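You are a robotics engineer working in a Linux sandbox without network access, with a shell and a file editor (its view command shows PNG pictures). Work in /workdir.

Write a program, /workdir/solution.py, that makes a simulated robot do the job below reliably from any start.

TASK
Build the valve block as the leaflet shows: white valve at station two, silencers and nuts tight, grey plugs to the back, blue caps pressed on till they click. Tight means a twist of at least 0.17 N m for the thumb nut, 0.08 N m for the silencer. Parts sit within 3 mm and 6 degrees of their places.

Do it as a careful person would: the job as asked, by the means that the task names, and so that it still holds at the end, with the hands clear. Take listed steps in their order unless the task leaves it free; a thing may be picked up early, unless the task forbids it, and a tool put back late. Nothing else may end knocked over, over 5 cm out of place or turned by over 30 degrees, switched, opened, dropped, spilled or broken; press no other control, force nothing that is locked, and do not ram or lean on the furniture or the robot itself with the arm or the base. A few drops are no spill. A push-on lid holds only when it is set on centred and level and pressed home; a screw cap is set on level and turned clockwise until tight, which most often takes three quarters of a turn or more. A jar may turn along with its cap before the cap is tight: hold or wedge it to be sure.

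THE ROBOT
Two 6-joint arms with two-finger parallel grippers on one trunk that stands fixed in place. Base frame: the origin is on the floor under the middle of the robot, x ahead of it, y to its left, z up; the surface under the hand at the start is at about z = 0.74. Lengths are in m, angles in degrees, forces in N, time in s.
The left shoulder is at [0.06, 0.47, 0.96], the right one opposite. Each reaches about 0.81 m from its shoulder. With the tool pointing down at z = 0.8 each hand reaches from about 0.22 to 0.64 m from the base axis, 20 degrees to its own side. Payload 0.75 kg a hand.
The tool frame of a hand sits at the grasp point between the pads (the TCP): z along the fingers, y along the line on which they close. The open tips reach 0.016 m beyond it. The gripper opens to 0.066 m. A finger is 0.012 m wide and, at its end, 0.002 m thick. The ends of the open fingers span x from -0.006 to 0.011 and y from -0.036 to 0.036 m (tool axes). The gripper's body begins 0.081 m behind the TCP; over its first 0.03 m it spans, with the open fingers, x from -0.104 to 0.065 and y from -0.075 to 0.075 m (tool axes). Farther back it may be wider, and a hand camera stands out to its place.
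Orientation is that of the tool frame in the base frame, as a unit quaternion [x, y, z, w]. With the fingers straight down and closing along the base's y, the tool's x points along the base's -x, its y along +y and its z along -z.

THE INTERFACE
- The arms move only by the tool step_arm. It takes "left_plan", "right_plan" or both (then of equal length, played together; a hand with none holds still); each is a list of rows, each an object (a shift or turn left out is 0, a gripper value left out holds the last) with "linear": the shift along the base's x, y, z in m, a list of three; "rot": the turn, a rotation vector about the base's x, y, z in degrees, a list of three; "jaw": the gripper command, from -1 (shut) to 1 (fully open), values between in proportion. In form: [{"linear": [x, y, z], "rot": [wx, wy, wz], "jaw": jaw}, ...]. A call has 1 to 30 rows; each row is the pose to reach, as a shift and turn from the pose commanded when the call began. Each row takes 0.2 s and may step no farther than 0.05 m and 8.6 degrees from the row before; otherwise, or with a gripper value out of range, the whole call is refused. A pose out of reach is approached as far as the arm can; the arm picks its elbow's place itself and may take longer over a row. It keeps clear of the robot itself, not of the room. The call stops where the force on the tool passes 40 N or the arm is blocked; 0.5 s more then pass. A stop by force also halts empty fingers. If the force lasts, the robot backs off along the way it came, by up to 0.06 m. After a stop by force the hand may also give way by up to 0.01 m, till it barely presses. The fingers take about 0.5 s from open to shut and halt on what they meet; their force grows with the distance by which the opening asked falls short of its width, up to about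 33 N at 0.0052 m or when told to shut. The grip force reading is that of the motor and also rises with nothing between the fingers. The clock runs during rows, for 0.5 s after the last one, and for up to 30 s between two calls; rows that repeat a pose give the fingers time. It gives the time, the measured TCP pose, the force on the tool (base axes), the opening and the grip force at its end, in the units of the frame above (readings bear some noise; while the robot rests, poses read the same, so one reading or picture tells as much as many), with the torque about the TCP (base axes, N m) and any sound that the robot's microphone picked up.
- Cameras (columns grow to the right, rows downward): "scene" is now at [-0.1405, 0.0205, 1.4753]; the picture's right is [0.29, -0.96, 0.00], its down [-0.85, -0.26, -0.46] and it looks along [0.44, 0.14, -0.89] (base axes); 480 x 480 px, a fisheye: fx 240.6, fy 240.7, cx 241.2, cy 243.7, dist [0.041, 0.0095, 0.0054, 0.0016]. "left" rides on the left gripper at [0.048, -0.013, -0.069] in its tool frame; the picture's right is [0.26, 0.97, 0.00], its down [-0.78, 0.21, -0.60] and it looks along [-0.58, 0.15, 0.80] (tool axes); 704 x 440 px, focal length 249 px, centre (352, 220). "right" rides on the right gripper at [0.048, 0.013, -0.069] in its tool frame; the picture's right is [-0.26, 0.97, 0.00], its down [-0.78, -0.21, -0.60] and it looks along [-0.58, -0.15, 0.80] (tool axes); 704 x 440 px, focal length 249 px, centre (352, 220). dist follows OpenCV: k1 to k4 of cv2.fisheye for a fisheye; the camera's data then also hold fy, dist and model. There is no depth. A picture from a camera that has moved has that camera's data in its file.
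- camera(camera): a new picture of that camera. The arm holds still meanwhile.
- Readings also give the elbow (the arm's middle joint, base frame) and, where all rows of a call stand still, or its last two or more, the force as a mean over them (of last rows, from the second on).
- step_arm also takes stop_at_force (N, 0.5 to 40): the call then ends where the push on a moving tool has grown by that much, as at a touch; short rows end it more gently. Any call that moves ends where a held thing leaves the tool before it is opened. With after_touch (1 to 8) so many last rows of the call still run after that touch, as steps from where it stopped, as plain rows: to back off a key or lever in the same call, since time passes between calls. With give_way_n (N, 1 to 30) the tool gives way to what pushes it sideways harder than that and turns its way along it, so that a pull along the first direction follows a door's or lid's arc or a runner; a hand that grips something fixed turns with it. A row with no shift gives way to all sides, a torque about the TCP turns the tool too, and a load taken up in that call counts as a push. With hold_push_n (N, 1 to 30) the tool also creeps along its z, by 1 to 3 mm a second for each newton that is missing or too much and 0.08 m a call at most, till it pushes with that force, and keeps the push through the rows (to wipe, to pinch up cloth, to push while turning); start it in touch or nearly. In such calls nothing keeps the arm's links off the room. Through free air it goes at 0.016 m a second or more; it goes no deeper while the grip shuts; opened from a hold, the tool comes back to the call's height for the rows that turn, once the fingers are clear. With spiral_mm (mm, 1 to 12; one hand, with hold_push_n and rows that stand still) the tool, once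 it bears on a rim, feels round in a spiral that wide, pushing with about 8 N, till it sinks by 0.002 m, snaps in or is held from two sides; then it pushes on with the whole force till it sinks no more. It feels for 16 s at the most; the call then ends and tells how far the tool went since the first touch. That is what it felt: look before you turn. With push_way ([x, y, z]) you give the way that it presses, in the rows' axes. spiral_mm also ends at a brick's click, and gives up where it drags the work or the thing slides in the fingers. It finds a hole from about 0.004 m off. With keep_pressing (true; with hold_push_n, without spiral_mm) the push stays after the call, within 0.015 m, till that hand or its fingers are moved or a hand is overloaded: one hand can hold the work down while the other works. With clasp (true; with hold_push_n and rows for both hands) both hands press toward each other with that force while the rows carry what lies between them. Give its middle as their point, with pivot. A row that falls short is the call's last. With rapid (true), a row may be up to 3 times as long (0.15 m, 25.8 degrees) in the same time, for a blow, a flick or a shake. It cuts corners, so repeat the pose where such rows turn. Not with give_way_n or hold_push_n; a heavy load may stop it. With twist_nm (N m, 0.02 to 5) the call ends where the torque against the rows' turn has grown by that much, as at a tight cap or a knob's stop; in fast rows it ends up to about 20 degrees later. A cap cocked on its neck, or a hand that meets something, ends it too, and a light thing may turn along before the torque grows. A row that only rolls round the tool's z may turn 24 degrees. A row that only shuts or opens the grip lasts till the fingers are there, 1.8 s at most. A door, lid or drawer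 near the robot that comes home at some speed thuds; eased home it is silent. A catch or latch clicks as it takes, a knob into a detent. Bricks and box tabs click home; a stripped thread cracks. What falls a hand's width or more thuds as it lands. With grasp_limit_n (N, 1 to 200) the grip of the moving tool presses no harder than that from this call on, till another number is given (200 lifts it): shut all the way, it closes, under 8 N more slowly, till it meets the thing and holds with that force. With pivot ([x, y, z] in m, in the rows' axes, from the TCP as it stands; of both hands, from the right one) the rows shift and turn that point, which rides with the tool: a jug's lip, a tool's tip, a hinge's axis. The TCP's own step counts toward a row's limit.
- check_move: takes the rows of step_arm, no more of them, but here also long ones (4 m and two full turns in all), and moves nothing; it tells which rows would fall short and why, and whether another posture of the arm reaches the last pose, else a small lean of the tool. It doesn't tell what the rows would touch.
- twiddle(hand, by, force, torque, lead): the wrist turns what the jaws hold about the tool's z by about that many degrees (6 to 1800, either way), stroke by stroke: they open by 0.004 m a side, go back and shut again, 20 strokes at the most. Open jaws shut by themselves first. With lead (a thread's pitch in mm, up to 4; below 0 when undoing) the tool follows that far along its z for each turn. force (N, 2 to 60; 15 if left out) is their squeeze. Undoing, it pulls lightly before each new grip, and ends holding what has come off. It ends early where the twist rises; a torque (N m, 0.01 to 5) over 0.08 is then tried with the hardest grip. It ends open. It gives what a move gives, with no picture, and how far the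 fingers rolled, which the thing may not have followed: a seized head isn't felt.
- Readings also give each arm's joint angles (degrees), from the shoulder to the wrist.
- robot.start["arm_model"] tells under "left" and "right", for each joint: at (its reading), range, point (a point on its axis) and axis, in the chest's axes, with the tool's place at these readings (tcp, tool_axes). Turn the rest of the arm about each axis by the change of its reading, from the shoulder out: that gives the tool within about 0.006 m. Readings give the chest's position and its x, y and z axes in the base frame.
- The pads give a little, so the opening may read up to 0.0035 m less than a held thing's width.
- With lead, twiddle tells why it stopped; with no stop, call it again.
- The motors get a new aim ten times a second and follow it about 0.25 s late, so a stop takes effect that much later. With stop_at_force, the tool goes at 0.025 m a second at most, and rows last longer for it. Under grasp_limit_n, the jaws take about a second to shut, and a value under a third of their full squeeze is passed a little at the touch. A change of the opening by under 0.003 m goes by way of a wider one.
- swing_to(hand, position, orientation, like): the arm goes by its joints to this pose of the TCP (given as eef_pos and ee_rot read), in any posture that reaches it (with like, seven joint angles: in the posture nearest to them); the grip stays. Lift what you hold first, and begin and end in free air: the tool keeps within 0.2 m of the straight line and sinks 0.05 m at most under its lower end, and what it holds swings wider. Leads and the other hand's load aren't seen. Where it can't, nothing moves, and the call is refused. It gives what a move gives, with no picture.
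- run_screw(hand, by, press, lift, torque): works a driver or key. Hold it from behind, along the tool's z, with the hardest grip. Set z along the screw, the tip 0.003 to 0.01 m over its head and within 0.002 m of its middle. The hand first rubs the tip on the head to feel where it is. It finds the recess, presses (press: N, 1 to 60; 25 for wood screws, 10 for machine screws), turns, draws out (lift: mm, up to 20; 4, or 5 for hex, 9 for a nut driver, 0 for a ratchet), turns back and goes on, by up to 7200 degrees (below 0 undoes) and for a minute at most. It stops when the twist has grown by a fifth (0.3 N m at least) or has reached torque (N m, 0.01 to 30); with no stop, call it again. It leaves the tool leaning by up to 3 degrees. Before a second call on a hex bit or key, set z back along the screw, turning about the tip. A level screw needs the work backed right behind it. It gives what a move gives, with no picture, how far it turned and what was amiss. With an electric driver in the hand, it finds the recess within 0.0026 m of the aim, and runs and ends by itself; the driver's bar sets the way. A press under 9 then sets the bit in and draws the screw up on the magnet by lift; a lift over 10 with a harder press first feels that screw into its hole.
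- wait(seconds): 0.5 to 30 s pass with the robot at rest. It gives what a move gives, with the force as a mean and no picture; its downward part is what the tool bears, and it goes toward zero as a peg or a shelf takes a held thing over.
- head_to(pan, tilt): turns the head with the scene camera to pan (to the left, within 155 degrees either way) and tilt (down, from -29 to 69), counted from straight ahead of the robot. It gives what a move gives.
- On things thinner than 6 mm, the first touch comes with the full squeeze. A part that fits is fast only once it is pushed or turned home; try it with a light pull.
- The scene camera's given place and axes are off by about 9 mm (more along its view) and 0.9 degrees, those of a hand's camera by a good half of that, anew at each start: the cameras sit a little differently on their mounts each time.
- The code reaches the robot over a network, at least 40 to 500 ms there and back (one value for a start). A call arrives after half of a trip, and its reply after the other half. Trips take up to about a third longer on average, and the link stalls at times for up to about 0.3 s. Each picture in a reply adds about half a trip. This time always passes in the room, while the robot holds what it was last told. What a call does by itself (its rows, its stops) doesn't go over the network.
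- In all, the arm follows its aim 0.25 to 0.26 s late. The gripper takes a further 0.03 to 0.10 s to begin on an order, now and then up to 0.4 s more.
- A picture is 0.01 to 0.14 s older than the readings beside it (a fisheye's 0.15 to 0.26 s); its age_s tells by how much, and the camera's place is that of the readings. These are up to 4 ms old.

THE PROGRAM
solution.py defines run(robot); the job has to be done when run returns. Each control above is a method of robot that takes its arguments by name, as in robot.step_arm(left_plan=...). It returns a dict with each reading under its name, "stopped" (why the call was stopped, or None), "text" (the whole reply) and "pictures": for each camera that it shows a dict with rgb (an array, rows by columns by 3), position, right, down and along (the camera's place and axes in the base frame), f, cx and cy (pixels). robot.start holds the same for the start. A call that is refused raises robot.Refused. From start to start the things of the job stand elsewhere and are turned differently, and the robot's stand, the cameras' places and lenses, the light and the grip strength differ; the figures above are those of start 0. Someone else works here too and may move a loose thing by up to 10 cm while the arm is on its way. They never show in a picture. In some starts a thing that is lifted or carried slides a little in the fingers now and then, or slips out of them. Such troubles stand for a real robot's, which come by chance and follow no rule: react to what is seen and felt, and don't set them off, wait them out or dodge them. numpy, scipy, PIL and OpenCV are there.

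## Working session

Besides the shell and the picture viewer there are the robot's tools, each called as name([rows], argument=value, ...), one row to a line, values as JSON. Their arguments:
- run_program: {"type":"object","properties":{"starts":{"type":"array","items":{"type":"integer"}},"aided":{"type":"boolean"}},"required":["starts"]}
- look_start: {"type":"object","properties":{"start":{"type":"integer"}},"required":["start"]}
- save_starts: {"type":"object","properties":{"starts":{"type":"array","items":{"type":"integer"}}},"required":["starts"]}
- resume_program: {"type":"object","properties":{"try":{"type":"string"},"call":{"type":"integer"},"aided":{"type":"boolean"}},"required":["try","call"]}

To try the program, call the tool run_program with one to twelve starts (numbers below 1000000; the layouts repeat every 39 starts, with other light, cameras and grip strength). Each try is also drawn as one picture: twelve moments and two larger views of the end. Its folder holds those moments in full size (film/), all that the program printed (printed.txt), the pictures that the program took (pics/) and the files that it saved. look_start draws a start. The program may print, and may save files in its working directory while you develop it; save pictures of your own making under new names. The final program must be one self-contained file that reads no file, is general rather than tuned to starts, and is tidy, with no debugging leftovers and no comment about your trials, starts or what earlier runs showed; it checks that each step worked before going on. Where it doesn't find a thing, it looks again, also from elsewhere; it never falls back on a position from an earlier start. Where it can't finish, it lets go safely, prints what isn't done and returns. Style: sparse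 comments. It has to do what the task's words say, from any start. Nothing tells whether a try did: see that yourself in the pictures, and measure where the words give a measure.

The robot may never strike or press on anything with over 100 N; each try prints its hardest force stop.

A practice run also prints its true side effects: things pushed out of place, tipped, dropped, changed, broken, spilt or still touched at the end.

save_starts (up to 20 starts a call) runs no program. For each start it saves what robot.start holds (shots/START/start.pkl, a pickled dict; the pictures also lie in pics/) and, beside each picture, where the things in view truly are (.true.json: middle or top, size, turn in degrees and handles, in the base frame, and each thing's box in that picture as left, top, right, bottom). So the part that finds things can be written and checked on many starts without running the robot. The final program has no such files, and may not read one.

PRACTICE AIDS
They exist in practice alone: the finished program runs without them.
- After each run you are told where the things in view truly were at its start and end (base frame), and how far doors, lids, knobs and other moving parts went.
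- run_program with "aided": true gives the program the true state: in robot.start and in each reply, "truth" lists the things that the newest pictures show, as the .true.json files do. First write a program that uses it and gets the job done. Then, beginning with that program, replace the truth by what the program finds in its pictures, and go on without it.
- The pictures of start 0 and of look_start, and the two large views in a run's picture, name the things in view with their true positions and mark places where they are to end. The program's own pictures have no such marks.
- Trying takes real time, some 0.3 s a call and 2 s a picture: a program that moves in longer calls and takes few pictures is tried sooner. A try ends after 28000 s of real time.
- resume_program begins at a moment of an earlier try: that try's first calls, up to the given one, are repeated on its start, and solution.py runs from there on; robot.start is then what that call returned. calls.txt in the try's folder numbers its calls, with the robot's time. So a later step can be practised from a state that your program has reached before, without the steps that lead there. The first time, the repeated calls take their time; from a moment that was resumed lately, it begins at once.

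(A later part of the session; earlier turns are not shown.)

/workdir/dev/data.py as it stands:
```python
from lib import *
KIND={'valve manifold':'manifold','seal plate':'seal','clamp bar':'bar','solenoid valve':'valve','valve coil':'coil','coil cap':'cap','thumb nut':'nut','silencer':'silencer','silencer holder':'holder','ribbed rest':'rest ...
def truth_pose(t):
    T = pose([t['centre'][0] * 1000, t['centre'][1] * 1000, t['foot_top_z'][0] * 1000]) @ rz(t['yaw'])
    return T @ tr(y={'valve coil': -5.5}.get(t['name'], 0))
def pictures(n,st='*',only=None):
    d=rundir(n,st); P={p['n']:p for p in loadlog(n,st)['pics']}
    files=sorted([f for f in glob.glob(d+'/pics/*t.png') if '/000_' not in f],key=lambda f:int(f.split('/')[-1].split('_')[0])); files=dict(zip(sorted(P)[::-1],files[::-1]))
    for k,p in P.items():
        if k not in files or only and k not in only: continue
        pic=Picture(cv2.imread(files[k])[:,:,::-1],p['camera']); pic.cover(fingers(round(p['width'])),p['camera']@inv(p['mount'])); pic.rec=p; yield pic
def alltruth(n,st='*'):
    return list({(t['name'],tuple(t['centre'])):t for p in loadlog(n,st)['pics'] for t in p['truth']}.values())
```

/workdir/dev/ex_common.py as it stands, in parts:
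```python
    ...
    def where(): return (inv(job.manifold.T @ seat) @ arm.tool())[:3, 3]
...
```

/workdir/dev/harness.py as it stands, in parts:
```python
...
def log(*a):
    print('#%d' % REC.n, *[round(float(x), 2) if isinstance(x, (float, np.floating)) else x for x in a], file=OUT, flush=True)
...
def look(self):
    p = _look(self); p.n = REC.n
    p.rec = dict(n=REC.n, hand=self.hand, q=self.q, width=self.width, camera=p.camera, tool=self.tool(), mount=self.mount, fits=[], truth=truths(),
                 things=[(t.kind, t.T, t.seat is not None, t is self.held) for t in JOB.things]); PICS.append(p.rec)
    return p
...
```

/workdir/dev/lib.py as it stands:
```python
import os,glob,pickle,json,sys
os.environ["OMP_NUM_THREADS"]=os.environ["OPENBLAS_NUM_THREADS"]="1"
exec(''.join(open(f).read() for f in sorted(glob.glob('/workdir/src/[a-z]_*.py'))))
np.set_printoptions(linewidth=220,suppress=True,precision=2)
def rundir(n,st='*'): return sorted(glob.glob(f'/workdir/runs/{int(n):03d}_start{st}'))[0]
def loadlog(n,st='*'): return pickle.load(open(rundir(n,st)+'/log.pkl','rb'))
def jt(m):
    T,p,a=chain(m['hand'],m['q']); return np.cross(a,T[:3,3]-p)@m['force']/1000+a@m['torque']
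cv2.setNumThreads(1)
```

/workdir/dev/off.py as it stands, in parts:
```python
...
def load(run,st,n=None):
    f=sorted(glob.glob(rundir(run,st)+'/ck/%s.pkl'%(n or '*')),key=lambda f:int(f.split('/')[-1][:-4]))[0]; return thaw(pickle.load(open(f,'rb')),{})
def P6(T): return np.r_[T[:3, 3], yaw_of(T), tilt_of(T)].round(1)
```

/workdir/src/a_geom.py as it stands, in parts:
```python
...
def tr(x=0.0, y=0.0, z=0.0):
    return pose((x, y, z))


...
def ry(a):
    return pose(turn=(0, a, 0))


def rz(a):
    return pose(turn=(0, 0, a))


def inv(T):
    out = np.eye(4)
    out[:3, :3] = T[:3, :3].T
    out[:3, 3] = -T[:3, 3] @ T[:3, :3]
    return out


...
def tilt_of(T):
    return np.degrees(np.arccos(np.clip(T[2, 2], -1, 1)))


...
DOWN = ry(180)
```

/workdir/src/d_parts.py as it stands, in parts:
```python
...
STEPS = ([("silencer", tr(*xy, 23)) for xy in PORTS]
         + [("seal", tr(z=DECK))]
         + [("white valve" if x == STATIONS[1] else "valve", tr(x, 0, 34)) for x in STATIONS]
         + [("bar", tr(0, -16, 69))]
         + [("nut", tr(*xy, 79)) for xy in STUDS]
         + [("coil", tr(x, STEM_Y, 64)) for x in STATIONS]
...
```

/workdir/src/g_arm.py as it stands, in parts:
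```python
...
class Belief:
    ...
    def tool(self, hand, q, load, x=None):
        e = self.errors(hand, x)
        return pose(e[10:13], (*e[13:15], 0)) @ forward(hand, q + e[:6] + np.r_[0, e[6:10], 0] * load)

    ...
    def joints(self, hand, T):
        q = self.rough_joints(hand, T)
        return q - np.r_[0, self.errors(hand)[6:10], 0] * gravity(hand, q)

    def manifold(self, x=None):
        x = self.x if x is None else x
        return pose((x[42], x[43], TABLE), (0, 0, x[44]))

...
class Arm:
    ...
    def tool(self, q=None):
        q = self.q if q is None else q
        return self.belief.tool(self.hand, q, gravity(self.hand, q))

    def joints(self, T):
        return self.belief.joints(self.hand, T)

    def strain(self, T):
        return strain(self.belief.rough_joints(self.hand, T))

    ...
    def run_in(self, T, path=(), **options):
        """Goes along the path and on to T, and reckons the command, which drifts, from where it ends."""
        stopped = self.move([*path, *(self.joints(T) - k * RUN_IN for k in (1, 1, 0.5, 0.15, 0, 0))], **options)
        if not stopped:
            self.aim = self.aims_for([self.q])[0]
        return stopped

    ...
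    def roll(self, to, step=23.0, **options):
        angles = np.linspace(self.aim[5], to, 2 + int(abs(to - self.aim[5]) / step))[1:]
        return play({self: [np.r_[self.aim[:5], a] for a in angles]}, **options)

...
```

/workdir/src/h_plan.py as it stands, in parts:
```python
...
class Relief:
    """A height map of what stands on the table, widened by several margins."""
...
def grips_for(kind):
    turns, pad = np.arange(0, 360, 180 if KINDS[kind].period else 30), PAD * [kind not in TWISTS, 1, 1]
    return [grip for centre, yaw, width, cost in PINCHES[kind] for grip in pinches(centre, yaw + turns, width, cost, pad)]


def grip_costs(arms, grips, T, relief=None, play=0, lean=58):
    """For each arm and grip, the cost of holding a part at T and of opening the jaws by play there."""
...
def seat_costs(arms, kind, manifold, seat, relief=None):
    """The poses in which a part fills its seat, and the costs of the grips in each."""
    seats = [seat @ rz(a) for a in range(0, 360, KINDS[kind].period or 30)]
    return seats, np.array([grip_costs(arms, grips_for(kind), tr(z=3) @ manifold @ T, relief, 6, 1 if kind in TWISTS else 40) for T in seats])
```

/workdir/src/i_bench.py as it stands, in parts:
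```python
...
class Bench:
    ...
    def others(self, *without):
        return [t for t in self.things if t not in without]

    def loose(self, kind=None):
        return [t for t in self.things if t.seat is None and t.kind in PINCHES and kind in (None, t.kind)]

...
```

```bash
cd /workdir && cat src/j_job.py
```

```text
# ---------------------------------------------------------------- the job

PROBES = ((0, 0), (0, 0), (1.5, 0), (-1.5, 0), (0, 1.2), (0, -1.2))


class Job(Bench):
    def places(self, kind, rests, relief):
        """Poses in which a part could be set down on free parts of the table."""
        points, spots = self.table_points, []
        room = relief.room(points) - min(SHAPES[kind].radius, 30)
        far = np.max([norm(points - SHOULDER[hand], axis=1) for hand in HANDS], axis=0)
        for k in np.argsort(far - 4 * np.minimum(room, 45)):
            if len(spots) < 8 and room[k] > 16 and all(norm(points[k] - spot) > 70 for spot in spots):
                spots.append(points[k])
        poses = [tr(*spot) @ rz(a) @ rest for spot in spots for a in range(0, 360, 30) for rest in rests]
        return [T for T in poses if relief.over(apply(T, SHAPES[kind].edges[:, :3]) * [1, 1, 0], 4) == -TABLE]

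    def next_move(self, things, seat, lane=()):
        """The first move on the cheapest way to bring one of the things to the seat, or out of the lane."""
        kind, arms = things[0].kind, self.arms
        grips, relief = grips_for(kind), Relief(self.things)
        picks = np.array([grip_costs(arms, grips, t.T, Relief(self.others(t)), 12) for t in things])
        seats, ends = seat_costs(arms, kind, self.manifold.T, seat, relief)
        goals = [(None, T) for T in seats]
        if lane or (picks.min(0) + ends.min(0)).min() > HANDLING:
            rests = KINDS[kind].rests if max(tilt_of(t.T) for t in things) > 45 else KINDS[kind].rests[:1]
            places = self.places(kind, rests, Relief(self.things, lane))
            stops = np.array([grip_costs(arms, grips, T, relief, 12) for T in places]).reshape(-1, 2, len(grips))
            onward = direct = np.minimum(ends.min(0), 100) if lane else ends.min(0)
            for _ in range(3):
                through = stops + HANDLING + (stops + onward).min((1, 2), keepdims=True)
                onward = np.minimum(direct, through.min(0, initial=np.inf))
            ends = np.vstack([ends + (np.inf if lane else 0), through])
            goals += [(T, None) for T in places]
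        costs = picks[:, None] + ends
        if costs.min() == np.inf:
            raise Trouble(f"there is no way to handle the {kind}")
        thing, goal, arm, grip = np.unravel_index(costs.argmin(), costs.shape)
        return Move(things[thing], arms[arm], grips[grip], *goals[goal])

    def pick(self, arm, thing, grip):
        """Returns False, with the hand empty, if the thing turns out to lie otherwise."""
        relief, T = Relief(self.others(thing)), thing.T @ grip.T
        views = np.array([tr(z=up) @ T @ tr(z=-back) for up, back in ((10, 50), (30, 50), (60, 50), (50, 20), (40, 0))])
        self.travel(arm, views[np.argmin(np.isinf(arm.strain(views) + relief.crowding(tr(z=-10) @ views, OPEN)))])
        arm.jaws(OPEN)
        if not self.locate(arm.look(), thing):
            return False
        openings = [min(OPEN, grip.width + play) for play in (24, 18, 12)]
        arm.jaws(min(openings, key=lambda width: relief.crowding((thing.T @ grip.T)[None], width)[0]))
        for _ in range(3):
            arm.home_in(tr(z=-2) @ thing.T @ grip.T, PAD, 1.3)
            fit = arm.look().fit(thing.shape, thing.T, spread(2, 2, 2, 1, 1, 1), (8, 6, 4, 3, 2, 2))
            if fit.quality < 0.35:
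                arm.lift(40)
                return False
            thing.T = fit.T
            if norm(arm.miss(thing.T @ grip.T, PAD)[:3] / (1, 1, 1.5)) < 2.2:
                break
        arm.jaws(0)
        if abs(arm.width + 1 - grip.width) > 3.5:
            arm.jaws(openings[-1])
            arm.lift(40)
            return False
        pads = tr(*PAD)
        off = twist_of(inv(arm.tool() @ pads) @ thing.T @ grip.T @ pads) * [1, 0, 1, 0.5, 1, 0]
        arm.held, arm.grip = thing, pads @ pose(off[:3], off[3:]) @ inv(grip.T @ pads)
        if arm.lift(40) or arm.width < 5:
            raise Trouble(f"the {thing.kind} wasn't lifted")
        return True

    def let_go(self, arm, play):
        arm.ease()
        arm.held.T = arm.tool() @ arm.grip
        arm.jaws(arm.width + play)
        arm.held = None
        arm.lift(55)

    def put(self, arm, place):
        self.travel(arm, tr(z=22) @ place @ inv(arm.grip))
        with contextlib.suppress(Trouble):
            self.see_held(arm.look())
        point = apply(arm.grip, arm.held.shape.middle)
        arm.home_in(tr(z=6) @ place @ inv(arm.grip), point, 4)
        arm.sink(pose(arm.miss(place @ inv(arm.grip), point)[:3] * [-1, -1, 0]) @ place @ inv(arm.grip), point, 8)
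        self.let_go(arm, 13)

    def set_down(self, arm):
        relief, grip = Relief(self.others(arm.held)), Grip(inv(arm.grip), arm.width, 0)
        places = self.places(arm.held.kind, KINDS[arm.held.kind].rests, relief)
        self.put(arm, min(places, key=lambda T: grip_costs([arm], [grip], T, relief, 12)[0, 0] + tilt_of(T)))

    def aim_at_seat(self, arm, seat):
        """Looks at the held part and the manifold. Returns the tool's pose with the part on its seat."""
        picture = arm.look()
        self.see_held(picture)
        self.belief.doubt_manifold(0.5, 0.2)
        if not self.see_manifold(picture):
            raise Trouble("the manifold isn't where it was")
        T = self.manifold.T @ seat
        if not KINDS[arm.held.kind].period:
            T = T @ rz(yaw_of(inv(T) @ arm.tool() @ arm.grip))
        return T @ inv(arm.grip)

    def insert(self, arm, seat):
        """Brings the held part onto its pins, stud or port."""
        kind = arm.held.kind
        lead_in, on = ENTRIES[kind]
        goal = self.manifold.T @ seat @ inv(arm.grip)
        for probe in PROBES:
            if kind in TWISTS:
                goal = goal @ rz(-160 - arm.joints(goal)[5])
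            self.travel(arm, tr(z=lead_in + 16) @ goal)
            goal = self.aim_at_seat(arm, seat)
            if kind in TWISTS and (norm(arm.grip[:2, 3]) > 4 or tilt_of(DOWN @ arm.grip) > 7):
                raise Trouble(f"the {kind} sits askew in the fingers")
            aim = pose(goal[:3, :2] @ probe * [1, 1, 0]) @ goal
            arm.home_in(tr(z=lead_in) @ aim, arm.grip[:3, 3], 0.9)
            arm.sink(aim, arm.grip[:3, 3])
            miss = arm.miss(self.aim_at_seat(arm, seat), arm.grip[:3, 3])
            if -miss[2] < on and norm(miss[:2]) < 2.5 and self.make_fast(arm):
                return
            arm.lift(lead_in + 10)
        raise Trouble(f"the {kind} doesn't go on")

    def make_fast(self, arm):
        """Presses a cap till it clicks, or starts a thread and tries it with a light pull."""
        if arm.held.kind == "cap":
            for push in (20, 26, 32):
                if arm.snapped:
                    break
                arm.ease(push)
            return arm.snapped
        if arm.held.kind in TWISTS:
            arm.ease(6)
            arm.roll(165, twist_nm=0.08)
            height = arm.tool()[2, 3]
            arm.lift(6)
            return arm.tool()[2, 3] < height + 3
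        return True

    def tighten(self, arm, thing):
        """Turns a started thread stroke by stroke till it takes the twist that is asked."""
        centre, _, width, _ = PINCHES[thing.kind][0]
        point, seated = PAD * UP, False
        arm.held = None
        for stroke in range(16):
            arm.ease()
            arm.jaws(width + 6)
            arm.roll(-163)
            if stroke == 0 or seated:
                self.belief.doubt_manifold(0.5, 0.2)
                self.see_manifold(arm.look())
            T = thing.T @ tr(*centre) @ DOWN @ tr(*-point) @ tr(z=-1)
            T = T @ rz(-163 - arm.joints(T)[5])
            if norm(arm.miss(T, point)[:3] / (1, 1, 3)) > 1.3 or norm(arm.miss(T, point)[3:5]) > 1.5:
                arm.home_in(tr(z=-2) @ T, point, 0.8)
                arm.ease()
            arm.jaws(0)
            if abs(arm.width + 1 - width) > 3.5:
                break
            stopped = arm.roll(-80, twist_nm=TWISTS[thing.kind]) if seated else arm.roll(165, twist_nm=0.07)
            if seated and stopped and "torque" in stopped:
                arm.held, arm.grip = thing, inv(arm.tool()) @ thing.T
                return
            seated = bool(stopped)
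        thing.seat = None
        raise Trouble(f"the {thing.kind} doesn't come tight")

    def sits_well(self, picture, thing):
        self.belief.doubt_manifold(0.7, 0.3)
        self.see_manifold(picture)
        off = self.off_seat(picture, thing)
        return off is not None and norm(off[:3, 3]) < 2.7 and norm(turn_of(off)) < 4.5

    def fit_part(self, arm, seat):
        thing = arm.held
        arm.snapped = False
        self.insert(arm, seat)
        thing.seat = seat
        self.follow_manifold()
        if thing.kind in TWISTS:
            self.tighten(arm, thing)
        self.let_go(arm, 8)
        arm.jaws(OPEN)
        self.follow_manifold()
        views = (self.view(thing.middle(), 170, turn, arm=arm) for turn in (0, 60, -60))
        if not any(self.sits_well(picture, thing) for picture in itertools.chain([arm.look()], views)):
            thing.seat = None
            raise Trouble(f"the {thing.kind} doesn't sit right")

    def advance(self, kind, seat):
        """Makes one move toward filling the seat. Returns whether it is filled."""
        move = self.next_move(self.loose(kind), seat)
        if not self.pick(move.arm, move.thing, move.grip):
            return False
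        if move.seat is None:
            self.put(move.arm, move.place)
            return False
        self.fit_part(move.arm, move.seat)
        return True

    def lane(self, T):
        """The corners of the strip of table that the manifold sweeps on its way to T."""
        corners = lattice((-175, 175), (-75, 75), (0, 10))
        return np.vstack([apply(self.manifold.T, corners * [0.9, 0.6, 1]), apply(T, corners)])

    def in_lane(self, T, margin=0):
        planes = ConvexHull(self.lane(T)[:, :2]).equations
        return [t for t in self.others(self.manifold)
                if (apply(t.T, t.shape.edges[:, :3])[:, :2] @ planes[:, :2].T + planes[:, 2] < margin).all(1).any()]

    def best_site(self):
        """Where the manifold is best built up, counting the work of drawing it there."""
        picks = {kind: [grip_costs(self.arms, grips_for(kind), t.T) for t in sorted(self.loose(kind), key=lambda t: t.T[1, 3])]
                 for kind in PINCHES}

        def work(T):
            way = norm((T - self.manifold.T)[:2, 3])
            if way and any(t.kind not in PINCHES for t in self.in_lane(T, -5)):
                return np.inf
            total = (way > 0) * (25 + way / 4 + HANDLING * len(self.in_lane(T)) + max(0, 440 - T[0, 3]))
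            for kind in PINCHES:
                seats = sorted((seat for k, seat in STEPS if k == kind), key=lambda seat: (T @ seat)[1, 3])
                for pick, seat in zip(picks[kind], seats):
                    ends = seat_costs(self.arms, kind, T, seat)[1].min(0)
                    total += min((pick + ends).min() - min(pick.min(), 1e3), ends.min() + HANDLING + 6, 1e3)
            return total

        here = self.manifold.T
        square = np.clip(wrap(-90 - yaw_of(here), 180), -15, 15)
        sites = [tr(-pull, side * pull) @ here @ rz(square * min(1, pull / 60)) for pull, side in lattice(range(30, 200, 20), (-0.3, 0, 0.3))]
        return min([here] + sites, key=work)

    def drag(self, stud, by):
        """Draws one end of the manifold along by its post."""
        grips, T = pinches((*stud, 52), range(0, 360, 15), 16, 0), self.manifold.T
        post = [c for c in self.manifold.shape.corners if norm(c[:, :2].mean(0) - stud) < 1]
        relief = Relief(self.others(self.manifold), [apply(T, c) for c in self.manifold.shape.corners if not any(c is p for p in post)])
        along = abs(np.array([(T @ grip.T)[:3, 1] for grip in grips]) @ unit(by))
        costs = grip_costs(self.arms, grips, T, relief, 18) + grip_costs(self.arms, grips, pose(by) @ T) / 3 + 60 * (1 - along)
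        if costs.min() == np.inf:
            raise Trouble("the manifold is out of reach")
        k, n = np.unravel_index(costs.argmin(), costs.shape)
        arm, grip = self.arms[k], grips[n]
        self.travel(arm, tr(z=55) @ T @ grip.T)
        arm.jaws(40)
        if not self.see_manifold(arm.look()):
            raise Trouble("the manifold isn't where it was")
        arm.home_in(tr(z=-2) @ self.manifold.T @ grip.T, PAD, 2)
        arm.jaws(0)
        arm.ease()
        start = arm.tool()
        arm.move([arm.joints(pose(s * (by + 14 * unit(by))) @ start) for s in np.r_[np.linspace(0.1, 1, 10), 1]])
        arm.ease()
        moved = self.manifold.T[:3, :3].T @ -arm.miss(start, PAD)[:3]
        arm.jaws(34)
        arm.lift(60)
        self.belief.put_manifold(self.manifold.T @ tr(moved[0], 0.63 * moved[1]) @ rz(0.23 * moved[1] * np.sign(stud[0])), 8, 3)
        self.follow_manifold()
        self.find_manifold(arm)

    def bring_manifold(self, site):
        """Clears the way or makes one pull toward the site. Returns whether the manifold is there."""
        ways = [apply(inv(self.manifold.T) @ site, (*stud, 0)) - (*stud, 0) for stud in STUDS]
        if max(abs(way[1]) for way in ways) < 12:
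            return True
        if in_way := [t for t in self.in_lane(site) if t.kind in PINCHES]:
            seat = min((seat for kind, seat in STEPS if kind == in_way[0].kind), key=lambda s: norm((site @ s - in_way[0].T)[:2, 3]))
            move = self.next_move(in_way[:1], inv(self.manifold.T) @ site @ seat, [self.lane(site)])
            if self.pick(move.arm, move.thing, move.grip):
                self.put(move.arm, move.place)
            return False
        stud, (x, y, _) = max(zip(STUDS, ways), key=lambda pair: abs(pair[1][1]))
        y = np.clip(y * (0.8 if min(abs(way[1]) for way in ways) > 20 else 1), -65, 65)
        self.drag(stud, self.manifold.T[:3, :2] @ (np.clip(x, -0.5 * abs(y), 0.5 * abs(y)), y))
        return False

    def recover(self):
        """Empties the hands and takes stock again."""
        for arm in self.arms:
            if arm.held and arm.width < 5:
                arm.held.T = arm.tool() @ arm.grip
                self.forget(arm.held)
                arm.held = None
            if arm.held:
                self.find_manifold(arm)
                self.set_down(arm)
            elif 5 < arm.width < 30:
                arm.jaws(arm.width + 8)
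        self.find_manifold()
        self.find_missing()

    def persist(self, step, *arguments):
        """Repeats a step till it reports that it is through."""
        upset, troubles = False, 0
        for _ in range(30):
            try:
                if upset:
                    self.recover()
                upset = False
                if step(*arguments):
                    return
            except (Trouble, self.robot.Refused) as trouble:
                print(f"Trouble: {trouble}.")
                upset, troubles = True, troubles + 1
                if troubles > 6:
                    break
        raise Trouble("too many attempts have failed")

    def build(self):
        self.survey()
        self.persist(self.bring_manifold, self.best_site())
        for kind, seat in STEPS:
            self.persist(self.advance, kind, seat)
```

```bash
cd /workdir && cat dev/harness.py dev/ex1.py dev/mk.sh dev/o.sh dev/off.py; ls dev runs | tail -80
```

```text
# ======== dev harness
import pickle, time, os, sys, traceback
cv2.setNumThreads(1)
np.set_printoptions(linewidth=220, suppress=True, precision=2)
OUT = open('out.txt', 'w')
def log(*a):
    print('#%d' % REC.n, *[round(float(x), 2) if isinstance(x, (float, np.floating)) else x for x in a], file=OUT, flush=True)
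class Rec:
    def __init__(s, robot):
        s._r = robot; s.start = robot.start; s.Refused = robot.Refused; s.n = 0; s.log = []; s.truth = robot.start.get('truth'); s.last = robot.start
    def __getattr__(s, name):
        if name.startswith('__'): raise AttributeError(name)
        def f(**k):
            r = getattr(s._r, name)(**k); s.n += 1
            if r.get('truth') and name == 'camera': s.truth = r['truth']
            if 'clock' in r: s.last = r
            s.log.append(dict(n=s.n, name=name, k=k, r={a: b for a, b in r.items() if a != 'pictures'}))
            ex = [l for l in r['text'].split('\n') if l and not l.startswith(('left_', 'right_', 'chest', 'head', 'clock', 'left joints', 'right joints', 'taken', 'stops so far'))]
            if ex and 'torque grew' not in ex[0]: log('   >>', name, [e.replace('; the commanded pose is now the measured one', '') for e in ex])
            return r
        return f
def truth_pose(t):
    T = pose([t['centre'][0] * 1000, t['centre'][1] * 1000, t['foot_top_z'][0] * 1000]) @ rz(t['yaw'])
    return T @ tr(y={'valve coil': -5.5}.get(t['name'], 0))
NAMES = {'manifold': 'valve manifold', 'seal': 'seal plate', 'bar': 'clamp bar', 'valve': 'solenoid valve', 'white valve': 'solenoid valve', 'coil': 'valve coil', 'cap': 'coil cap', 'nut': 'thumb nut', 'silencer': 'silencer', 'rest': 'ribbed rest', 'holder': 'silencer holder', 'leaflet': 'leaflet'}
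def truths():
    t = REC.truth or []
    return t['things'] if isinstance(t, dict) else t
def true_near(kind, T):
    c = [t for t in truths() if NAMES[kind] == t['name']]
    return min(c, key=lambda t: norm((truth_pose(t) - T)[:3, 3])) if c else None
def rel_truth(kind, T):
    t, m = true_near(kind, T), true_near('manifold', T)
    if not t or not m: return None
    R = inv(truth_pose(m)) @ truth_pose(t)
    return np.r_[R[:3, 3], yaw_of(R), t['tilt']].round(1)
PICS = []
_look = Arm.look
def look(self):
    p = _look(self); p.n = REC.n
    p.rec = dict(n=REC.n, hand=self.hand, q=self.q, width=self.width, camera=p.camera, tool=self.tool(), mount=self.mount, fits=[], truth=truths(),
                 things=[(t.kind, t.T, t.seat is not None, t is self.held) for t in JOB.things]); PICS.append(p.rec)
    return p
Arm.look = look
_upd = Belief.update
def upd(self, view, hand, fit, floor):
    d = twist_of(inv(view(self.x)) @ fit.T)
    if abs(d).max() > 1.5: log('manifold', hand, 'q', fit.quality, 'seen', int(fit.seen), d)
    _upd(self, view, hand, fit, floor)
Belief.update = upd
MOVES = []
_play = play
def play(plans, **o):
    before = {a: (a.q, a.aim) for a in plans}; r = _play(plans, **o)
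    for a in plans: MOVES.append(dict(n=REC.n, hand=a.hand, q0=before[a][0], aim0=before[a][1], aims=np.array(plans[a]), q=a.q, held=a.held and a.held.kind, stopped=r, force=a.force, torque=a.torque))
    return r
def hook(cls, name):
    def deco(f):
        g = getattr(cls, name); setattr(cls, name, lambda *a, **k: f(lambda: g(*a, **k), *a, **k))
    return deco
def P6(T): return np.r_[T[:3, 3], yaw_of(T), tilt_of(T)].round(1)
def mark(p, kind, T, q=1): p.rec['fits'].append((kind, None, inv(p.camera) @ T, q, 0))
QS = []
@hook(Picture, 'fit')
def _(go, *a, **k):
    f = go(); QS.append(f.quality); return f
Trouble.__init__ = lambda s, m: (log('TROUBLE', m), Exception.__init__(s, m))[1]
@hook(Bench, 'see_manifold')
def _(go, s, p, *a):
    QS.clear(); r = go(); mark(p, 'manifold', s.manifold.T)
    if not r and s.table_points is not None: log('  no manifold', max(QS))
    return r
@hook(Bench, 'gather')
def _(go, s, ps, kinds):
    old = list(s.things); go()
    for t in s.others(*old): log('  found', t.kind, t.score, P6(t.T).round()); [mark(p, t.kind, t.T) for p in ps]
@hook(Bench, 'locate')
def _(go, s, p, t):
    T = t.T; QS.clear(); mark(p, t.kind, T, 0); r = go(); mark(p, t.kind, t.T); log('  locate', r, max(QS), twist_of(inv(T) @ t.T).round(1)); return r
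@hook(Bench, 'see_held')
def _(go, s, p):
    a = p.arm; G = a.grip; QS.clear(); mark(p, a.held.kind, a.tool() @ G, 0)
    try: go()
    finally:
        d = twist_of(tr(*-PAD) @ a.grip @ inv(G) @ tr(*PAD)).round(1); mark(p, a.held.kind, a.tool() @ a.grip)
        if abs(d).max() > 1 or max(QS) < .5: log('  held', max(QS), d)
@hook(Bench, 'off_seat')
def _(go, s, p, t):
    QS.clear(); r = go(); log('  SITS', t.kind, max(QS), r if r is None else P6(r), 'truth', rel_truth(t.kind, t.T)); mark(p, t.kind, t.T if r is None else t.T @ r); return r
@hook(Job, 'next_move')
def _(go, s, *a):
    m = go(); A = m.thing.T @ m.grip.T; B = (m.place if m.seat is None else s.manifold.T @ m.seat) @ m.grip.T
    log('MOVE', m.thing.kind, m.arm.hand, 'w', m.grip.width, P6(m.thing.T).round(), 'lean', round(180 - tilt_of(A)), '->', P6(m.place).round() if m.seat is None else 'seat %s' % m.seat[0, 3], 'lean', round(180 - tilt_of(B)), m.arm.joints(B).round()); return m
@hook(Job, 'pick')
def _(go, s, arm, t, g):
    r = go(); log('  picked', r, QS[-1], 'w', arm.width, twist_of(tr(*-PAD) @ arm.grip @ g.T @ tr(*PAD)).round(1) if r else ''); return r
@hook(Job, 'aim_at_seat')
def _(go, s, arm, seat):
    r = go(); T = arm.tool() @ arm.grip; tt = rel_truth(arm.held.kind, T); S = np.r_[seat[:3, 3], 0, 0]
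    log('  at', P6(inv(s.manifold.T) @ T) - S, 'truth', None if tt is None else tt - S, 'F', arm.force.round()); return r
@hook(Arm, 'home_in')
def _(go, s, T, point, tol):
    n = REC.n; m = s.miss(T, point); go()
    if REC.n - n > 6: log('  home', REC.n - n, m.round(1), s.miss(T, point).round(1))
@hook(Arm, 'roll')
def _(go, s, to, **k):
    r = go()
    if k and r: log('  roll', k, round(s.q[5]), s.torque, s.width, r[-75:-45])
    return r
@hook(Job, 'drag')
def _(go, s, stud, by):
    T = s.manifold.T; log('DRAG', stud, by.round()); go(); log('  dragged', (apply(s.manifold.T, (*stud, 0)) - apply(T, (*stud, 0))).round(), P6(s.manifold.T))
@hook(Job, 'best_site')
def _(go, s):
    r = s.site = go(); log('SITE', P6(s.manifold.T), '->', P6(r), [t.kind for t in s.in_lane(r)]); return r
@hook(Job, 'persist')
def _(go, s, *a):
    checkpoint(); go()
def freeze(o, memo):
    if id(o) in memo: return memo[id(o)]
    if o is REC: return ('@', 'REC')
    if isinstance(o, Shape):
        for n, x in SHAPES.items():
            if x is o: return ('@', 'SHAPES[%r]' % n)
    if isinstance(o, list): return [freeze(x, memo) for x in o]
    if isinstance(o, tuple): return ('#', type(o).__name__, [freeze(x, memo) for x in o])
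    if isinstance(o, dict): return {k: freeze(x, memo) for k, x in o.items()}
    if type(o).__module__ == Job.__module__ and hasattr(o, '__dict__'):
        d = memo[id(o)] = {'@class': type(o).__name__}; d.update({k: freeze(x, memo) for k, x in o.__dict__.items()}); return d
    return o
def thaw(o, memo):
    if id(o) in memo: return memo[id(o)]
    if isinstance(o, tuple):
        if o[0] == '@': return eval(o[1])
        x = [thaw(x, memo) for x in o[2]]; return tuple(x) if o[1] == 'tuple' else globals()[o[1]](*x)
    if isinstance(o, list): return [thaw(x, memo) for x in o]
    if isinstance(o, dict):
        if '@class' not in o: return {k: thaw(x, memo) for k, x in o.items()}
        c = globals()[o['@class']]; r = memo[id(o)] = c.__new__(c); r.__dict__.update({k: thaw(x, memo) for k, x in o.items() if k != '@class'}); return r
    return o
def checkpoint(tag=''):
    os.makedirs('ck', exist_ok=True); pickle.dump(freeze(JOB, {}), open('ck/%d.pkl' % REC.n, 'wb')); log('CK', tag, int(REC.last['clock']), 'cpu', int(time.process_time()))
def run(robot):
    global REC, JOB
    REC = Rec(robot)
    try:
        if RESUME:
            REC.n = RESUME[1]; JOB = thaw(pickle.load(open('/workdir/runs/%s/ck/%d.pkl' % RESUME, 'rb')), {})
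        else: JOB = Job(REC)
        main(JOB)
    except Exception:
        log(traceback.format_exc()); print(traceback.format_exc()[-500:])
    finally:
        pickle.dump(dict(log=REC.log, pics=PICS, moves=MOVES), open('log.pkl', 'wb'))
def main(job):
    if not RESUME: job.survey(); checkpoint('survey')
    done = sum(t.seat is not None for t in job.things)
    if not done: job.persist(job.bring_manifold, job.best_site())
    for kind, seat in STEPS[done:]: job.persist(job.advance, kind, seat)
    checkpoint('end')
    for arm in job.arms: job.park(arm)
#!/bin/bash
# mk.sh experiment.py [run call]
cd /workdir; cat src/[a-z]_*.py dev/harness.py dev/$1 > solution.py
if [ -n "$2" ]; then echo "RESUME=('$2',$3)" >> solution.py; else echo "RESUME=None" >> solution.py; fi
python -c "import ast;ast.parse(open('solution.py').read())"
#!/bin/bash
cat $(ls -d /workdir/runs/* | tail -1)/out.txt | cut -c1-${1:-260}
from data import *
def thaw(o, memo):
    if id(o) in memo: return memo[id(o)]
    if isinstance(o, tuple):
        if o[0] == '@': return None if o[1]=='REC' else eval(o[1])
        x = [thaw(x, memo) for x in o[2]]; return tuple(x) if o[1] == 'tuple' else globals()[o[1]](*x)
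    if isinstance(o, list): return [thaw(x, memo) for x in o]
    if isinstance(o, dict):
        if '@class' not in o: return {k: thaw(x, memo) for k, x in o.items()}
        c = globals()[o['@class']]; r = memo[id(o)] = c.__new__(c); r.__dict__.update({k: thaw(x, memo) for k, x in o.items() if k != '@class'}); return r
    return o
def load(run,st,n=None):
    f=sorted(glob.glob(rundir(run,st)+'/ck/%s.pkl'%(n or '*')),key=lambda f:int(f.split('/')[-1][:-4]))[0]; return thaw(pickle.load(open(f,'rb')),{})
def P6(T): return np.r_[T[:3, 3], yaw_of(T), tilt_of(T)].round(1)
dev:
arm0.py
c_kin_old.py
cal1.pkl
cal1.py
cal2.py
cal3.py
cal4.py
cals.pkl
col.py
data.py
det.py
det2.py
dims.py
ex1.py
ex2.py
ex_common.py
fing.py
fit0.py
fr.py
fr2.py
harness.py
jac.py
kin0.py
lib.py
ls.py
man.py
mk.sh
mont.py
mv.py
o.sh
off.py
ov.py
parts0.py
reach.py
rec.py
sc.py
show.py
t1.py
top.py
zoom.py

runs:
003_start0
004_start0
005_start5
006_start10
006_start28
006_start5
007_start10
008_start10
009_start10
010_start10
011_start8
012_start8
013_start8
014_start8
015_start8
016_start8
017_start8
018_start8
019_start8
020_start8
021_start8
022_start8
023_start8
024_start8
025_start31
026_start14
027_start17
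027_start21
027_start23
027_start3
027_start38
027_start7
028_start31
```

```bash
cd /workdir && awk -F'[# ]' '$2>=690' runs/028_start31/out.txt | cut -c1-220; grep CK runs/028_start31/out.txt | tr '\n' ';'; ls runs/028_start31; cat dev/show.py dev/data.py dev/top.py
```

```text
#691   roll {'twist_nm': 0.07} 53 [-0.06  0.13 -0.25] 22.6 torque grew by the amount aske
#703   home 8 [ 1.9 -0.3  1.6  0.7  0.5 -2.2] [-0.2  0.2 -1.8  0.3  0.2  0.2]
#706   roll {'twist_nm': 0.21} -90 [-0.2   0.22 -0.09] 20.4 torque grew by the amount aske
#711   SITS nut 0.83 [ 0.2 -0.3 -0.3  0.   0.3] truth [  98.2  -15.8   78.  -155.     0. ]
#711 CK  1225 cpu 113
#711 MOVE coil left w 22 [340. 254. 740. -84.   0.] lean 8 -> seat -60.0 lean 8 [-49.  46.  62.   2.  69. -44.]
#715   locate True 0.9 [-0.9 -2.9  0.1 -0.  -0.1 -0.6]
#723   home 7 [  6.4  -3.6 -53.8  -0.5  -0.1  -2.2] [ 0.6 -0.2 -0.6  0.8 -0.2 -0. ]
#726   picked True 0.96 w 21.1 [ 1.1 -0.  -0.9 -0.5  0.2 -0. ]
#728   held 0.94 [-1.1  0.2 -0.4 -0.2 -0.6 -0.3]
#728   at [-0.1  1.3 53.5  0.1  0.8] truth [ 0.8  0.4 54.   0.   0. ] F [ 2. -1.  3.]
#740   at [ 0.5  1.8 -0.8 -0.4  0.4] truth [1.8 0.5 0.  0.  0. ] F [ 2. -1. 12.]
#745   SITS coil 0.9 [ 0.5  0.4 -0.3 -0.3  0.7] truth [-59.2  12.4  64.    0.    0. ]
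#745 CK  1275 cpu 116
#745 MOVE coil left w 22 [ 535.  126.  740. -175.    0.] lean 15 -> seat -20.0 lean 15 [-54.  49.  57.   9.  67. -51.]
#748   locate True 0.95 [ 2.9 -0.4  0.1 -0.1 -0.  -1.6]
#756   picked True 0.9 w 20.7 [-1.8  0.   0.5 -0.1 -0.4  0. ]
#758   at [-0.3 -0.9 48.5 -0.2  0.6] truth [ 0.2 -1.5 48.   0.   0. ] F [ 0. -1.  2.]
#767   home 9 [  0.8  -0.4 -13.5   0.1   0.6   0.2] [ 0.4 -0.9 -1.2  0.3 -1.   0.1]
#777   at [ 0.3  0.9 -0.1 -0.   1.2] truth [1.  0.6 0.  0.  2. ] F [-2.  2. 11.]
#782   SITS coil 0.8 [ 0.5  0.2 -0.1 -0.4  0.4] truth [-19.   12.6  64.    0.    0. ]
#782 CK  1326 cpu 119
#782 MOVE coil left w 37 [580. 197. 740.  14.   0.] lean 23 -> seat 20.0 lean 22 [ -47.   52.   53.  -23.   62. -122.]
#785   locate True 0.85 [-2.9 -0.8 -0.5  0.   0.   0.6]
#793   picked True 0.7 w 36.3 [ 0.2 -0.   0.2  0.1  0.6 -0. ]
#796   at [-0.9 -0.2 51.5  0.1  0.8] truth [ 0.2  0.7 51.   0.   0. ] F [ 1. -2.  2.]
#804   home 8 [  0.1  -0.9 -16.5  -0.5   0.7  -0.1] [-0.6 -0.4 -1.7  0.1 -0.6 -0.1]
#806   at [ 0.9  2.9 36.1 -0.8  0.3] truth [ 2.   2.9 34.   0.   2. ] F [ 2. -2.  6.]
#809   at [ 0.3  0.6 50.6 -1.3  0.6] truth [ 1.2  0.8 49.   0.   1. ] F [ 2. -1.  3.]
#822   at [0.1 0.5 1.  0.  0.2] truth [1.3 0.8 0.  1.  2. ] F [-7.  9.  7.]
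#827   SITS coil 0.7 [-0.1  0.5 -0.7  0.3  0.5] truth [21.3 12.8 64.   1.   0. ]
#827 CK  1391 cpu 124
#827 TROUBLE there is no way to handle the coil
#832 TROUBLE there is no way to handle the coil
#834 TROUBLE there is no way to handle the coil
#836 TROUBLE there is no way to handle the coil
#838 TROUBLE there is no way to handle the coil
#840 TROUBLE there is no way to handle the coil
#842 TROUBLE there is no way to handle the coil
#842 TROUBLE too many attempts have failed
#842 Traceback (most recent call last):
<run_path>.Trouble: too many attempts have failed
#42 CK survey 100 cpu 68;#42 CK  100 cpu 71;#42 CK  100 cpu 71;#147 CK  298 cpu 76;#224 CK  420 cpu 79;#251 CK  460 cpu 82;#284 CK  512 cpu 85;#312 CK  562 cpu 89;#355 CK  629 cpu 93;#408 CK  719 cpu 98;#496 CK  863 cpu 106;#600 CK  1037 cpu 109;#711 CK  1225 cpu 113;#745 CK  1275 cpu 116;#782 CK  1326 cpu 119;#827 CK  1391 cpu 124;calls.txt
ck
film
film.png
log.pkl
out.txt
pics
printed.txt
solution.py
from lib import *
# show.py run[:start] cols scale n n n [crop=x0,y0,x1,y1] [plain]
r=sys.argv[1].split(':'); d=rundir(*r); cols=int(sys.argv[2]); sc=float(sys.argv[3]); crop=[0,0,704,440]; ns=[]; plain=False
for a in sys.argv[4:]:
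    if a.startswith('crop='): crop=[int(x) for x in a[5:].split(',')]
    elif a=='plain': plain=True
    else: ns.append(int(a))
P={p['n']:p for p in loadlog(*r)['pics']}; ims=[]
files=sorted([f for f in glob.glob(d+'/pics/*t.png') if '/000_' not in f],key=lambda f:int(f.split('/')[-1].split('_')[0])); files=dict(zip(sorted(P)[::-1],files[::-1]))
for n in ns:
    n=min(P,key=lambda k:abs(k-n+.1)); p=P[n]; im=cv2.resize(cv2.imread(files[n]),None,fx=sc,fy=sc,interpolation=cv2.INTER_CUBIC if sc>=1 else cv2.INTER_AREA); best={}
    for k,T0,T,q,seen in p['fits']:
        key=[b for b in best if b[0]==k and norm(best[b][0][:3,3]-T[:3,3])<(150 if k=='manifold' else 25)]; key=key[0] if key else (k,len(best))
        if key not in best or q>best[key][1]: best[key]=(T,q)
    for (k,_),(T,q) in ([] if plain else best.items()):
        E=SHAPES[k].outline(inv(T)[:3,3]); X=apply(T,E[:,:3])
        for u in project(X[X[:,2]>5]):
            if abs(u).max()<2000: cv2.circle(im,tuple(np.round(((u+.5)*sc-.5)*16).astype(int)),8,(0,255,0) if k=='manifold' else (0,255,255) if k=='seal' else (0,0,255),-1,cv2.LINE_AA,4)
    c=(np.array(crop)*sc).astype(int); im=im[c[1]:c[3],c[0]:c[2]].copy(); cv2.putText(im,str(n),(2,14),0,.5,(0,255,255),1); ims.append(im)
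ims+=[ims[0]*0]*(-len(ims)%cols)
cv2.imwrite('/tmp/a.png',np.vstack([np.hstack(ims[i:i+cols]) for i in range(0,len(ims),cols)]))
from lib import *
KIND={'valve manifold':'manifold','seal plate':'seal','clamp bar':'bar','solenoid valve':'valve','valve coil':'coil','coil cap':'cap','thumb nut':'nut','silencer':'silencer','silencer holder':'holder','ribbed rest':'rest','leaflet':'leaflet'}
def truth_pose(t):
    T = pose([t['centre'][0] * 1000, t['centre'][1] * 1000, t['foot_top_z'][0] * 1000]) @ rz(t['yaw'])
    return T @ tr(y={'valve coil': -5.5}.get(t['name'], 0))
def pictures(n,st='*',only=None):
    d=rundir(n,st); P={p['n']:p for p in loadlog(n,st)['pics']}
    files=sorted([f for f in glob.glob(d+'/pics/*t.png') if '/000_' not in f],key=lambda f:int(f.split('/')[-1].split('_')[0])); files=dict(zip(sorted(P)[::-1],files[::-1]))
    for k,p in P.items():
        if k not in files or only and k not in only: continue
        pic=Picture(cv2.imread(files[k])[:,:,::-1],p['camera']); pic.cover(fingers(round(p['width'])),p['camera']@inv(p['mount'])); pic.rec=p; yield pic
def alltruth(n,st='*'):
    return list({(t['name'],tuple(t['centre'])):t for p in loadlog(n,st)['pics'] for t in p['truth']}.values())
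from reach import *
import sys
def sproj(c,P):
    P=apply(inv(campose(c)),P); r=np.hypot(P[...,0],P[...,1]); t=np.arctan2(r,P[...,2]); k=c['dist']; d=t*(1+k[0]*t**2+k[1]*t**4+k[2]*t**6+k[3]*t**8)/r
    return np.stack([c['f']*P[...,0]*d+c['cx'],c['fy']*P[...,1]*d+c['cy']],-1)
if __name__=='__main__':
  ims=[];s=3
  for st in map(int,sys.argv[1:]):
    c=pickle.load(open(f'../shots/{st}/start.pkl','rb'))['pictures']['scene']
    X,Y=np.meshgrid(np.arange(950,50,-s),np.arange(780,-780,-s),indexing='ij'); uv=sproj(c,np.stack([X,Y,0*X+745],-1))
    im=cv2.remap(np.ascontiguousarray(c['rgb'][:,:,::-1]),uv.astype(np.float32),None,cv2.INTER_CUBIC)
    for y in(470,-470): cv2.circle(im,((780-y)//s,(950-60)//s),580//s,(0,255,255),1)
    cv2.putText(im,str(st),(5,20),0,.7,(0,0,255),2); ims.append(im)
  cv2.imwrite('/tmp/a.png',np.vstack([np.hstack(ims[i:i+3]) for i in range(0,len(ims),3)]))
```

View /workdir/runs/028_start31/film.png

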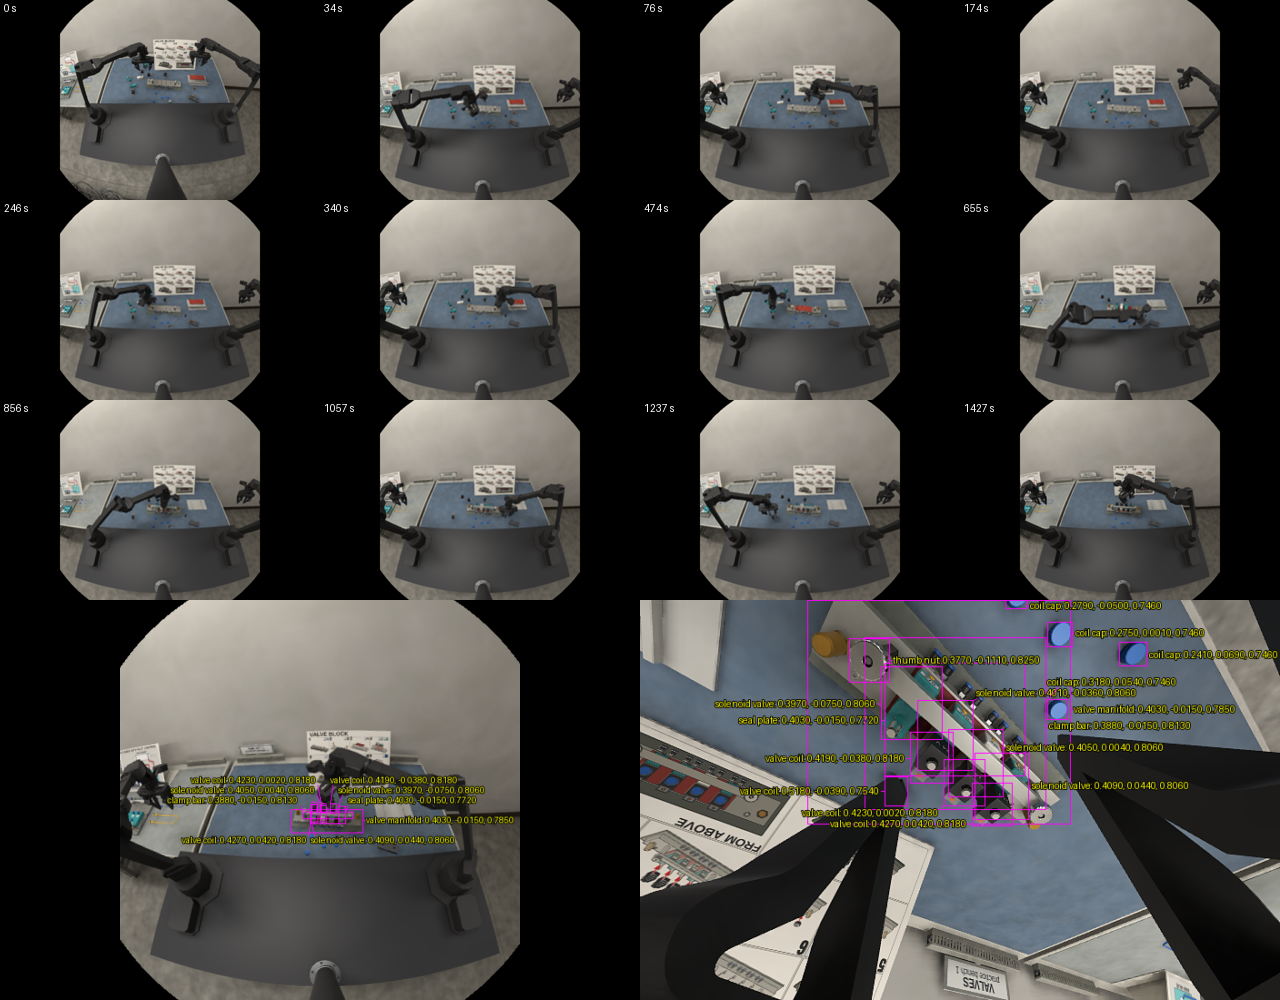

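```bash
cd /workdir/dev && cat lib.py && cat > /tmp/t.py <<'E'
from off import *
j=load(28,31,827)
print(P6(j.manifold.T))
for t in j.things: print(t.kind,P6(inv(j.manifold.T)@t.T),P6(t.T), t.seat is not None)
t=j.loose('coil')[0]; g=grips_for('coil')
a=grip_costs(j.arms,g,t.T); b=grip_costs(j.arms,g,t.T,Relief(j.others(t)),12)
for k,n in zip(*np.where(np.isfinite(a))):
    T=t.T@g[n].T; print(k,n,g[n].width,round(180-tilt_of(T)),a[k,n].round(1),b[k,n].round(1),j.arms[k].joints(T).round())
seats,ends=seat_costs(j.arms,'coil',j.manifold.T,STEPS[13][1],Relief(j.things)); _,e0=seat_costs(j.arms,'coil',j.manifold.T,STEPS[13][1])
for s,k,n in zip(*np.where(np.isfinite(e0))): print('seat',k,n,g[n].width,e0[s,k,n].round(1),ends[s,k,n].round(1))
E
python - < /tmp/t.py
```

```text
import os,glob,pickle,json,sys
os.environ["OMP_NUM_THREADS"]=os.environ["OPENBLAS_NUM_THREADS"]="1"
exec(''.join(open(f).read() for f in sorted(glob.glob('/workdir/src/[a-z]_*.py'))))
np.set_printoptions(linewidth=220,suppress=True,precision=2)
def rundir(n,st='*'): return sorted(glob.glob(f'/workdir/runs/{int(n):03d}_start{st}'))[0]
def loadlog(n,st='*'): return pickle.load(open(rundir(n,st)+'/log.pkl','rb'))
def jt(m):
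    T,p,a=chain(m['hand'],m['q']); return np.cross(a,T[:3,3]-p)@m['force']/1000+a@m['torque']
cv2.setNumThreads(1)
[414.2 -17.  740.  -95.6   0. ]
manifold [0. 0. 0. 0. 0.] [414.2 -17.  740.  -95.6   0. ] False
leaflet [ 98.8 300.7   0.    5.8   0. ] [ 703.8 -144.8  740.   -89.8    0. ] False
seal [  0.   0.  30. 180.   0.] [414.2 -17.  770.   84.4   0. ] True
rest [ 321.7   95.4    0.6 -174.9    0.2] [ 477.7 -346.5  740.6   89.5    0.2] False
bar [ -0. -16.  69.   0.   0.] [398.3 -15.5 809.  -95.6   0. ] True
valve [20.  0. 34.  0.  0.] [412.3 -36.9 774.  -95.6   0. ] True
valve [-60.   0.  34.   0.   0.] [420.1  42.7 774.  -95.6   0. ] True
valve [60. -0. 34.  0.  0.] [408.3 -76.7 774.  -95.6   0. ] True
white valve [-20.   0.  34.   0.   0.] [416.2   2.9 774.  -95.6   0. ] True
silencer [134.   8.  23. 120.   0.] [ 409.1 -151.2  763.    24.4    0. ] True
silencer [-134.    8.   23.   90.    0.] [435.3 115.5 763.   -5.6   0. ] True
holder [ 270.2 -110.8    0.3  162.1    0.1] [ 277.5 -275.1  740.3   66.5    0.1] False
cap [  -4.4 -125.7   -0.1   95.6    0. ] [289.5  -0.4 739.9   0.    0. ] False
cap [-61.2 -87.4  -0.   95.6   0. ] [333.2  52.5 740.    0.    0. ] False
cap [  46.6 -116.4   -0.4   95.6    0. ] [293.8 -52.1 739.6  -0.    0. ] False
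cap [ -68.5 -165.9   -0.1   95.6    0. ] [255.8  67.3 739.9   0.    0. ] False
coil [-20.  12.  64.   0.   0.] [428.1   1.7 804.  -95.6   0. ] True
coil [20. 12. 64.  0.  0.] [424.2 -38.1 804.  -95.6   0. ] True
coil [   6.8  123.9   -0.1 -125.3    0. ] [536.9 -36.  739.9 139.1   0. ] False
coil [-60.  12.  64.   0.   0.] [432.   41.5 804.  -95.6   0. ] True
nut [-98. -16.  79. 120.   0.] [407.9  82.1 819.   24.4   0. ] True
nut [ 98. -16.  79. 150.   0.] [ 388.7 -113.   819.    54.4    0. ] True
0 125 37 38 27.3 inf [-47.  60.  56.   7.  29. 167.]
0 126 37 45 28.6 inf [-47.  58.  65.  21.  16. 153.]
0 127 37 53 43.5 inf [-48.  57.  71.  88.   8.  86.]
0 161 37 53 43.5 inf [-48.  57.  70.  78.   8. -84.]
0 162 37 45 26.7 inf [-47.  58.  63.  18.  17. -24.]
0 163 37 38 16.7 inf [-47.  61.  54.   6.  30. -12.]
0 164 37 30 20.7 inf [-47.  66.  39.   1.  47.  -7.]
1 26 22 15 20.8 inf [ 42.  62.  44.   3.  59. 172.]
1 27 22 23 17.7 inf [ 42.  56.  59.   5.  44. 170.]
1 28 22 30 18.3 inf [ 41.  52.  69.   8.  30. 166.]
1 29 22 38 20.5 inf [ 41.  50.  77.  18.  17. 156.]
1 31 22 53 43.6 inf [ 40.  50.  88. 147.  13.  27.]
1 65 22 53 44.1 inf [  40.   50.   87.  145.   12. -150.]
1 67 22 38 17.7 inf [ 41.  51.  76.  17.  18. -22.]
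1 68 22 30 9.1 inf [ 41.  53.  67.   8.  31. -13.]
1 69 22 23 5.4 inf [ 42.  57.  56.   5.  45. -10.]
1 70 22 15 8.7 inf [42. 64. 40.  3. 62. -8.]
seat 0 19 22 19.1 19.1
seat 0 20 22 22.7 22.7
seat 0 76 22 20.1 20.1
seat 0 77 22 18.3 18.3
seat 0 115 37 17.1 20.1
seat 0 116 37 16.1 16.1
seat 0 172 37 15.0 15.0
seat 0 173 37 17.0 inf
seat 1 19 22 14.5 14.5
seat 1 20 22 9.4 9.4
seat 1 21 22 5.4 5.4
seat 1 22 22 2.6 2.6
seat 1 23 22 0.9 0.9
seat 1 24 22 0.3 0.3
seat 1 25 22 0.9 0.9
seat 1 26 22 4.3 4.3
seat 1 27 22 12.3 12.3
seat 1 69 22 11.1 11.1
seat 1 70 22 4.2 4.2
seat 1 71 22 1.2 1.2
seat 1 72 22 0.6 0.6
seat 1 73 22 1.2 1.2
seat 1 74 22 2.8 2.8
seat 1 75 22 5.6 5.6
seat 1 76 22 9.5 9.5
seat 1 77 22 14.5 14.5
seat 1 118 37 9.4 9.4
seat 1 119 37 3.7 3.7
seat 1 120 37 2.7 2.7
seat 1 121 37 3.3 3.3
seat 1 122 37 4.9 4.9
seat 1 123 37 7.7 7.7
seat 1 124 37 11.6 11.6
seat 1 125 37 16.6 16.6
seat 1 163 37 16.5 16.5
seat 1 164 37 11.4 11.4
seat 1 165 37 7.3 7.3
seat 1 166 37 4.5 4.5
seat 1 167 37 2.8 2.8
seat 1 168 37 2.2 2.2
seat 1 169 37 3.6 3.6
seat 1 170 37 10.7 10.7
```

```bash
cd /workdir && cat > dev/ex3.py <<'E'
def main(job):
    L, R = job.arms
    TL = tr(400, 130, 1000) @ rz(-90) @ DOWN @ ry(-110)
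    log(L.joints(TL), L.strain(TL))
    TR = tr(400, -130, 980) @ DOWN
    R.run_in(TR)
    L.run_in(TL)
    for a in (-160, -120, -80, -45, 0, 45, 90, 135):
        R.roll(a)
        p = L.look(); p.rec['other'] = R.tool(); log(R.q, P6(R.tool()))
    for T in (tr(400, -60, 1020) @ rz(80) @ DOWN @ ry(-90), tr(400, -60, 1020) @ rz(80) @ DOWN @ ry(-90) @ rz(90)):
        log(R.joints(T), R.strain(T)); R.run_in(T)
        p = L.look(); p.rec['other'] = R.tool()
E
dev/mk.sh ex3.py
```

```text
(no output)
```

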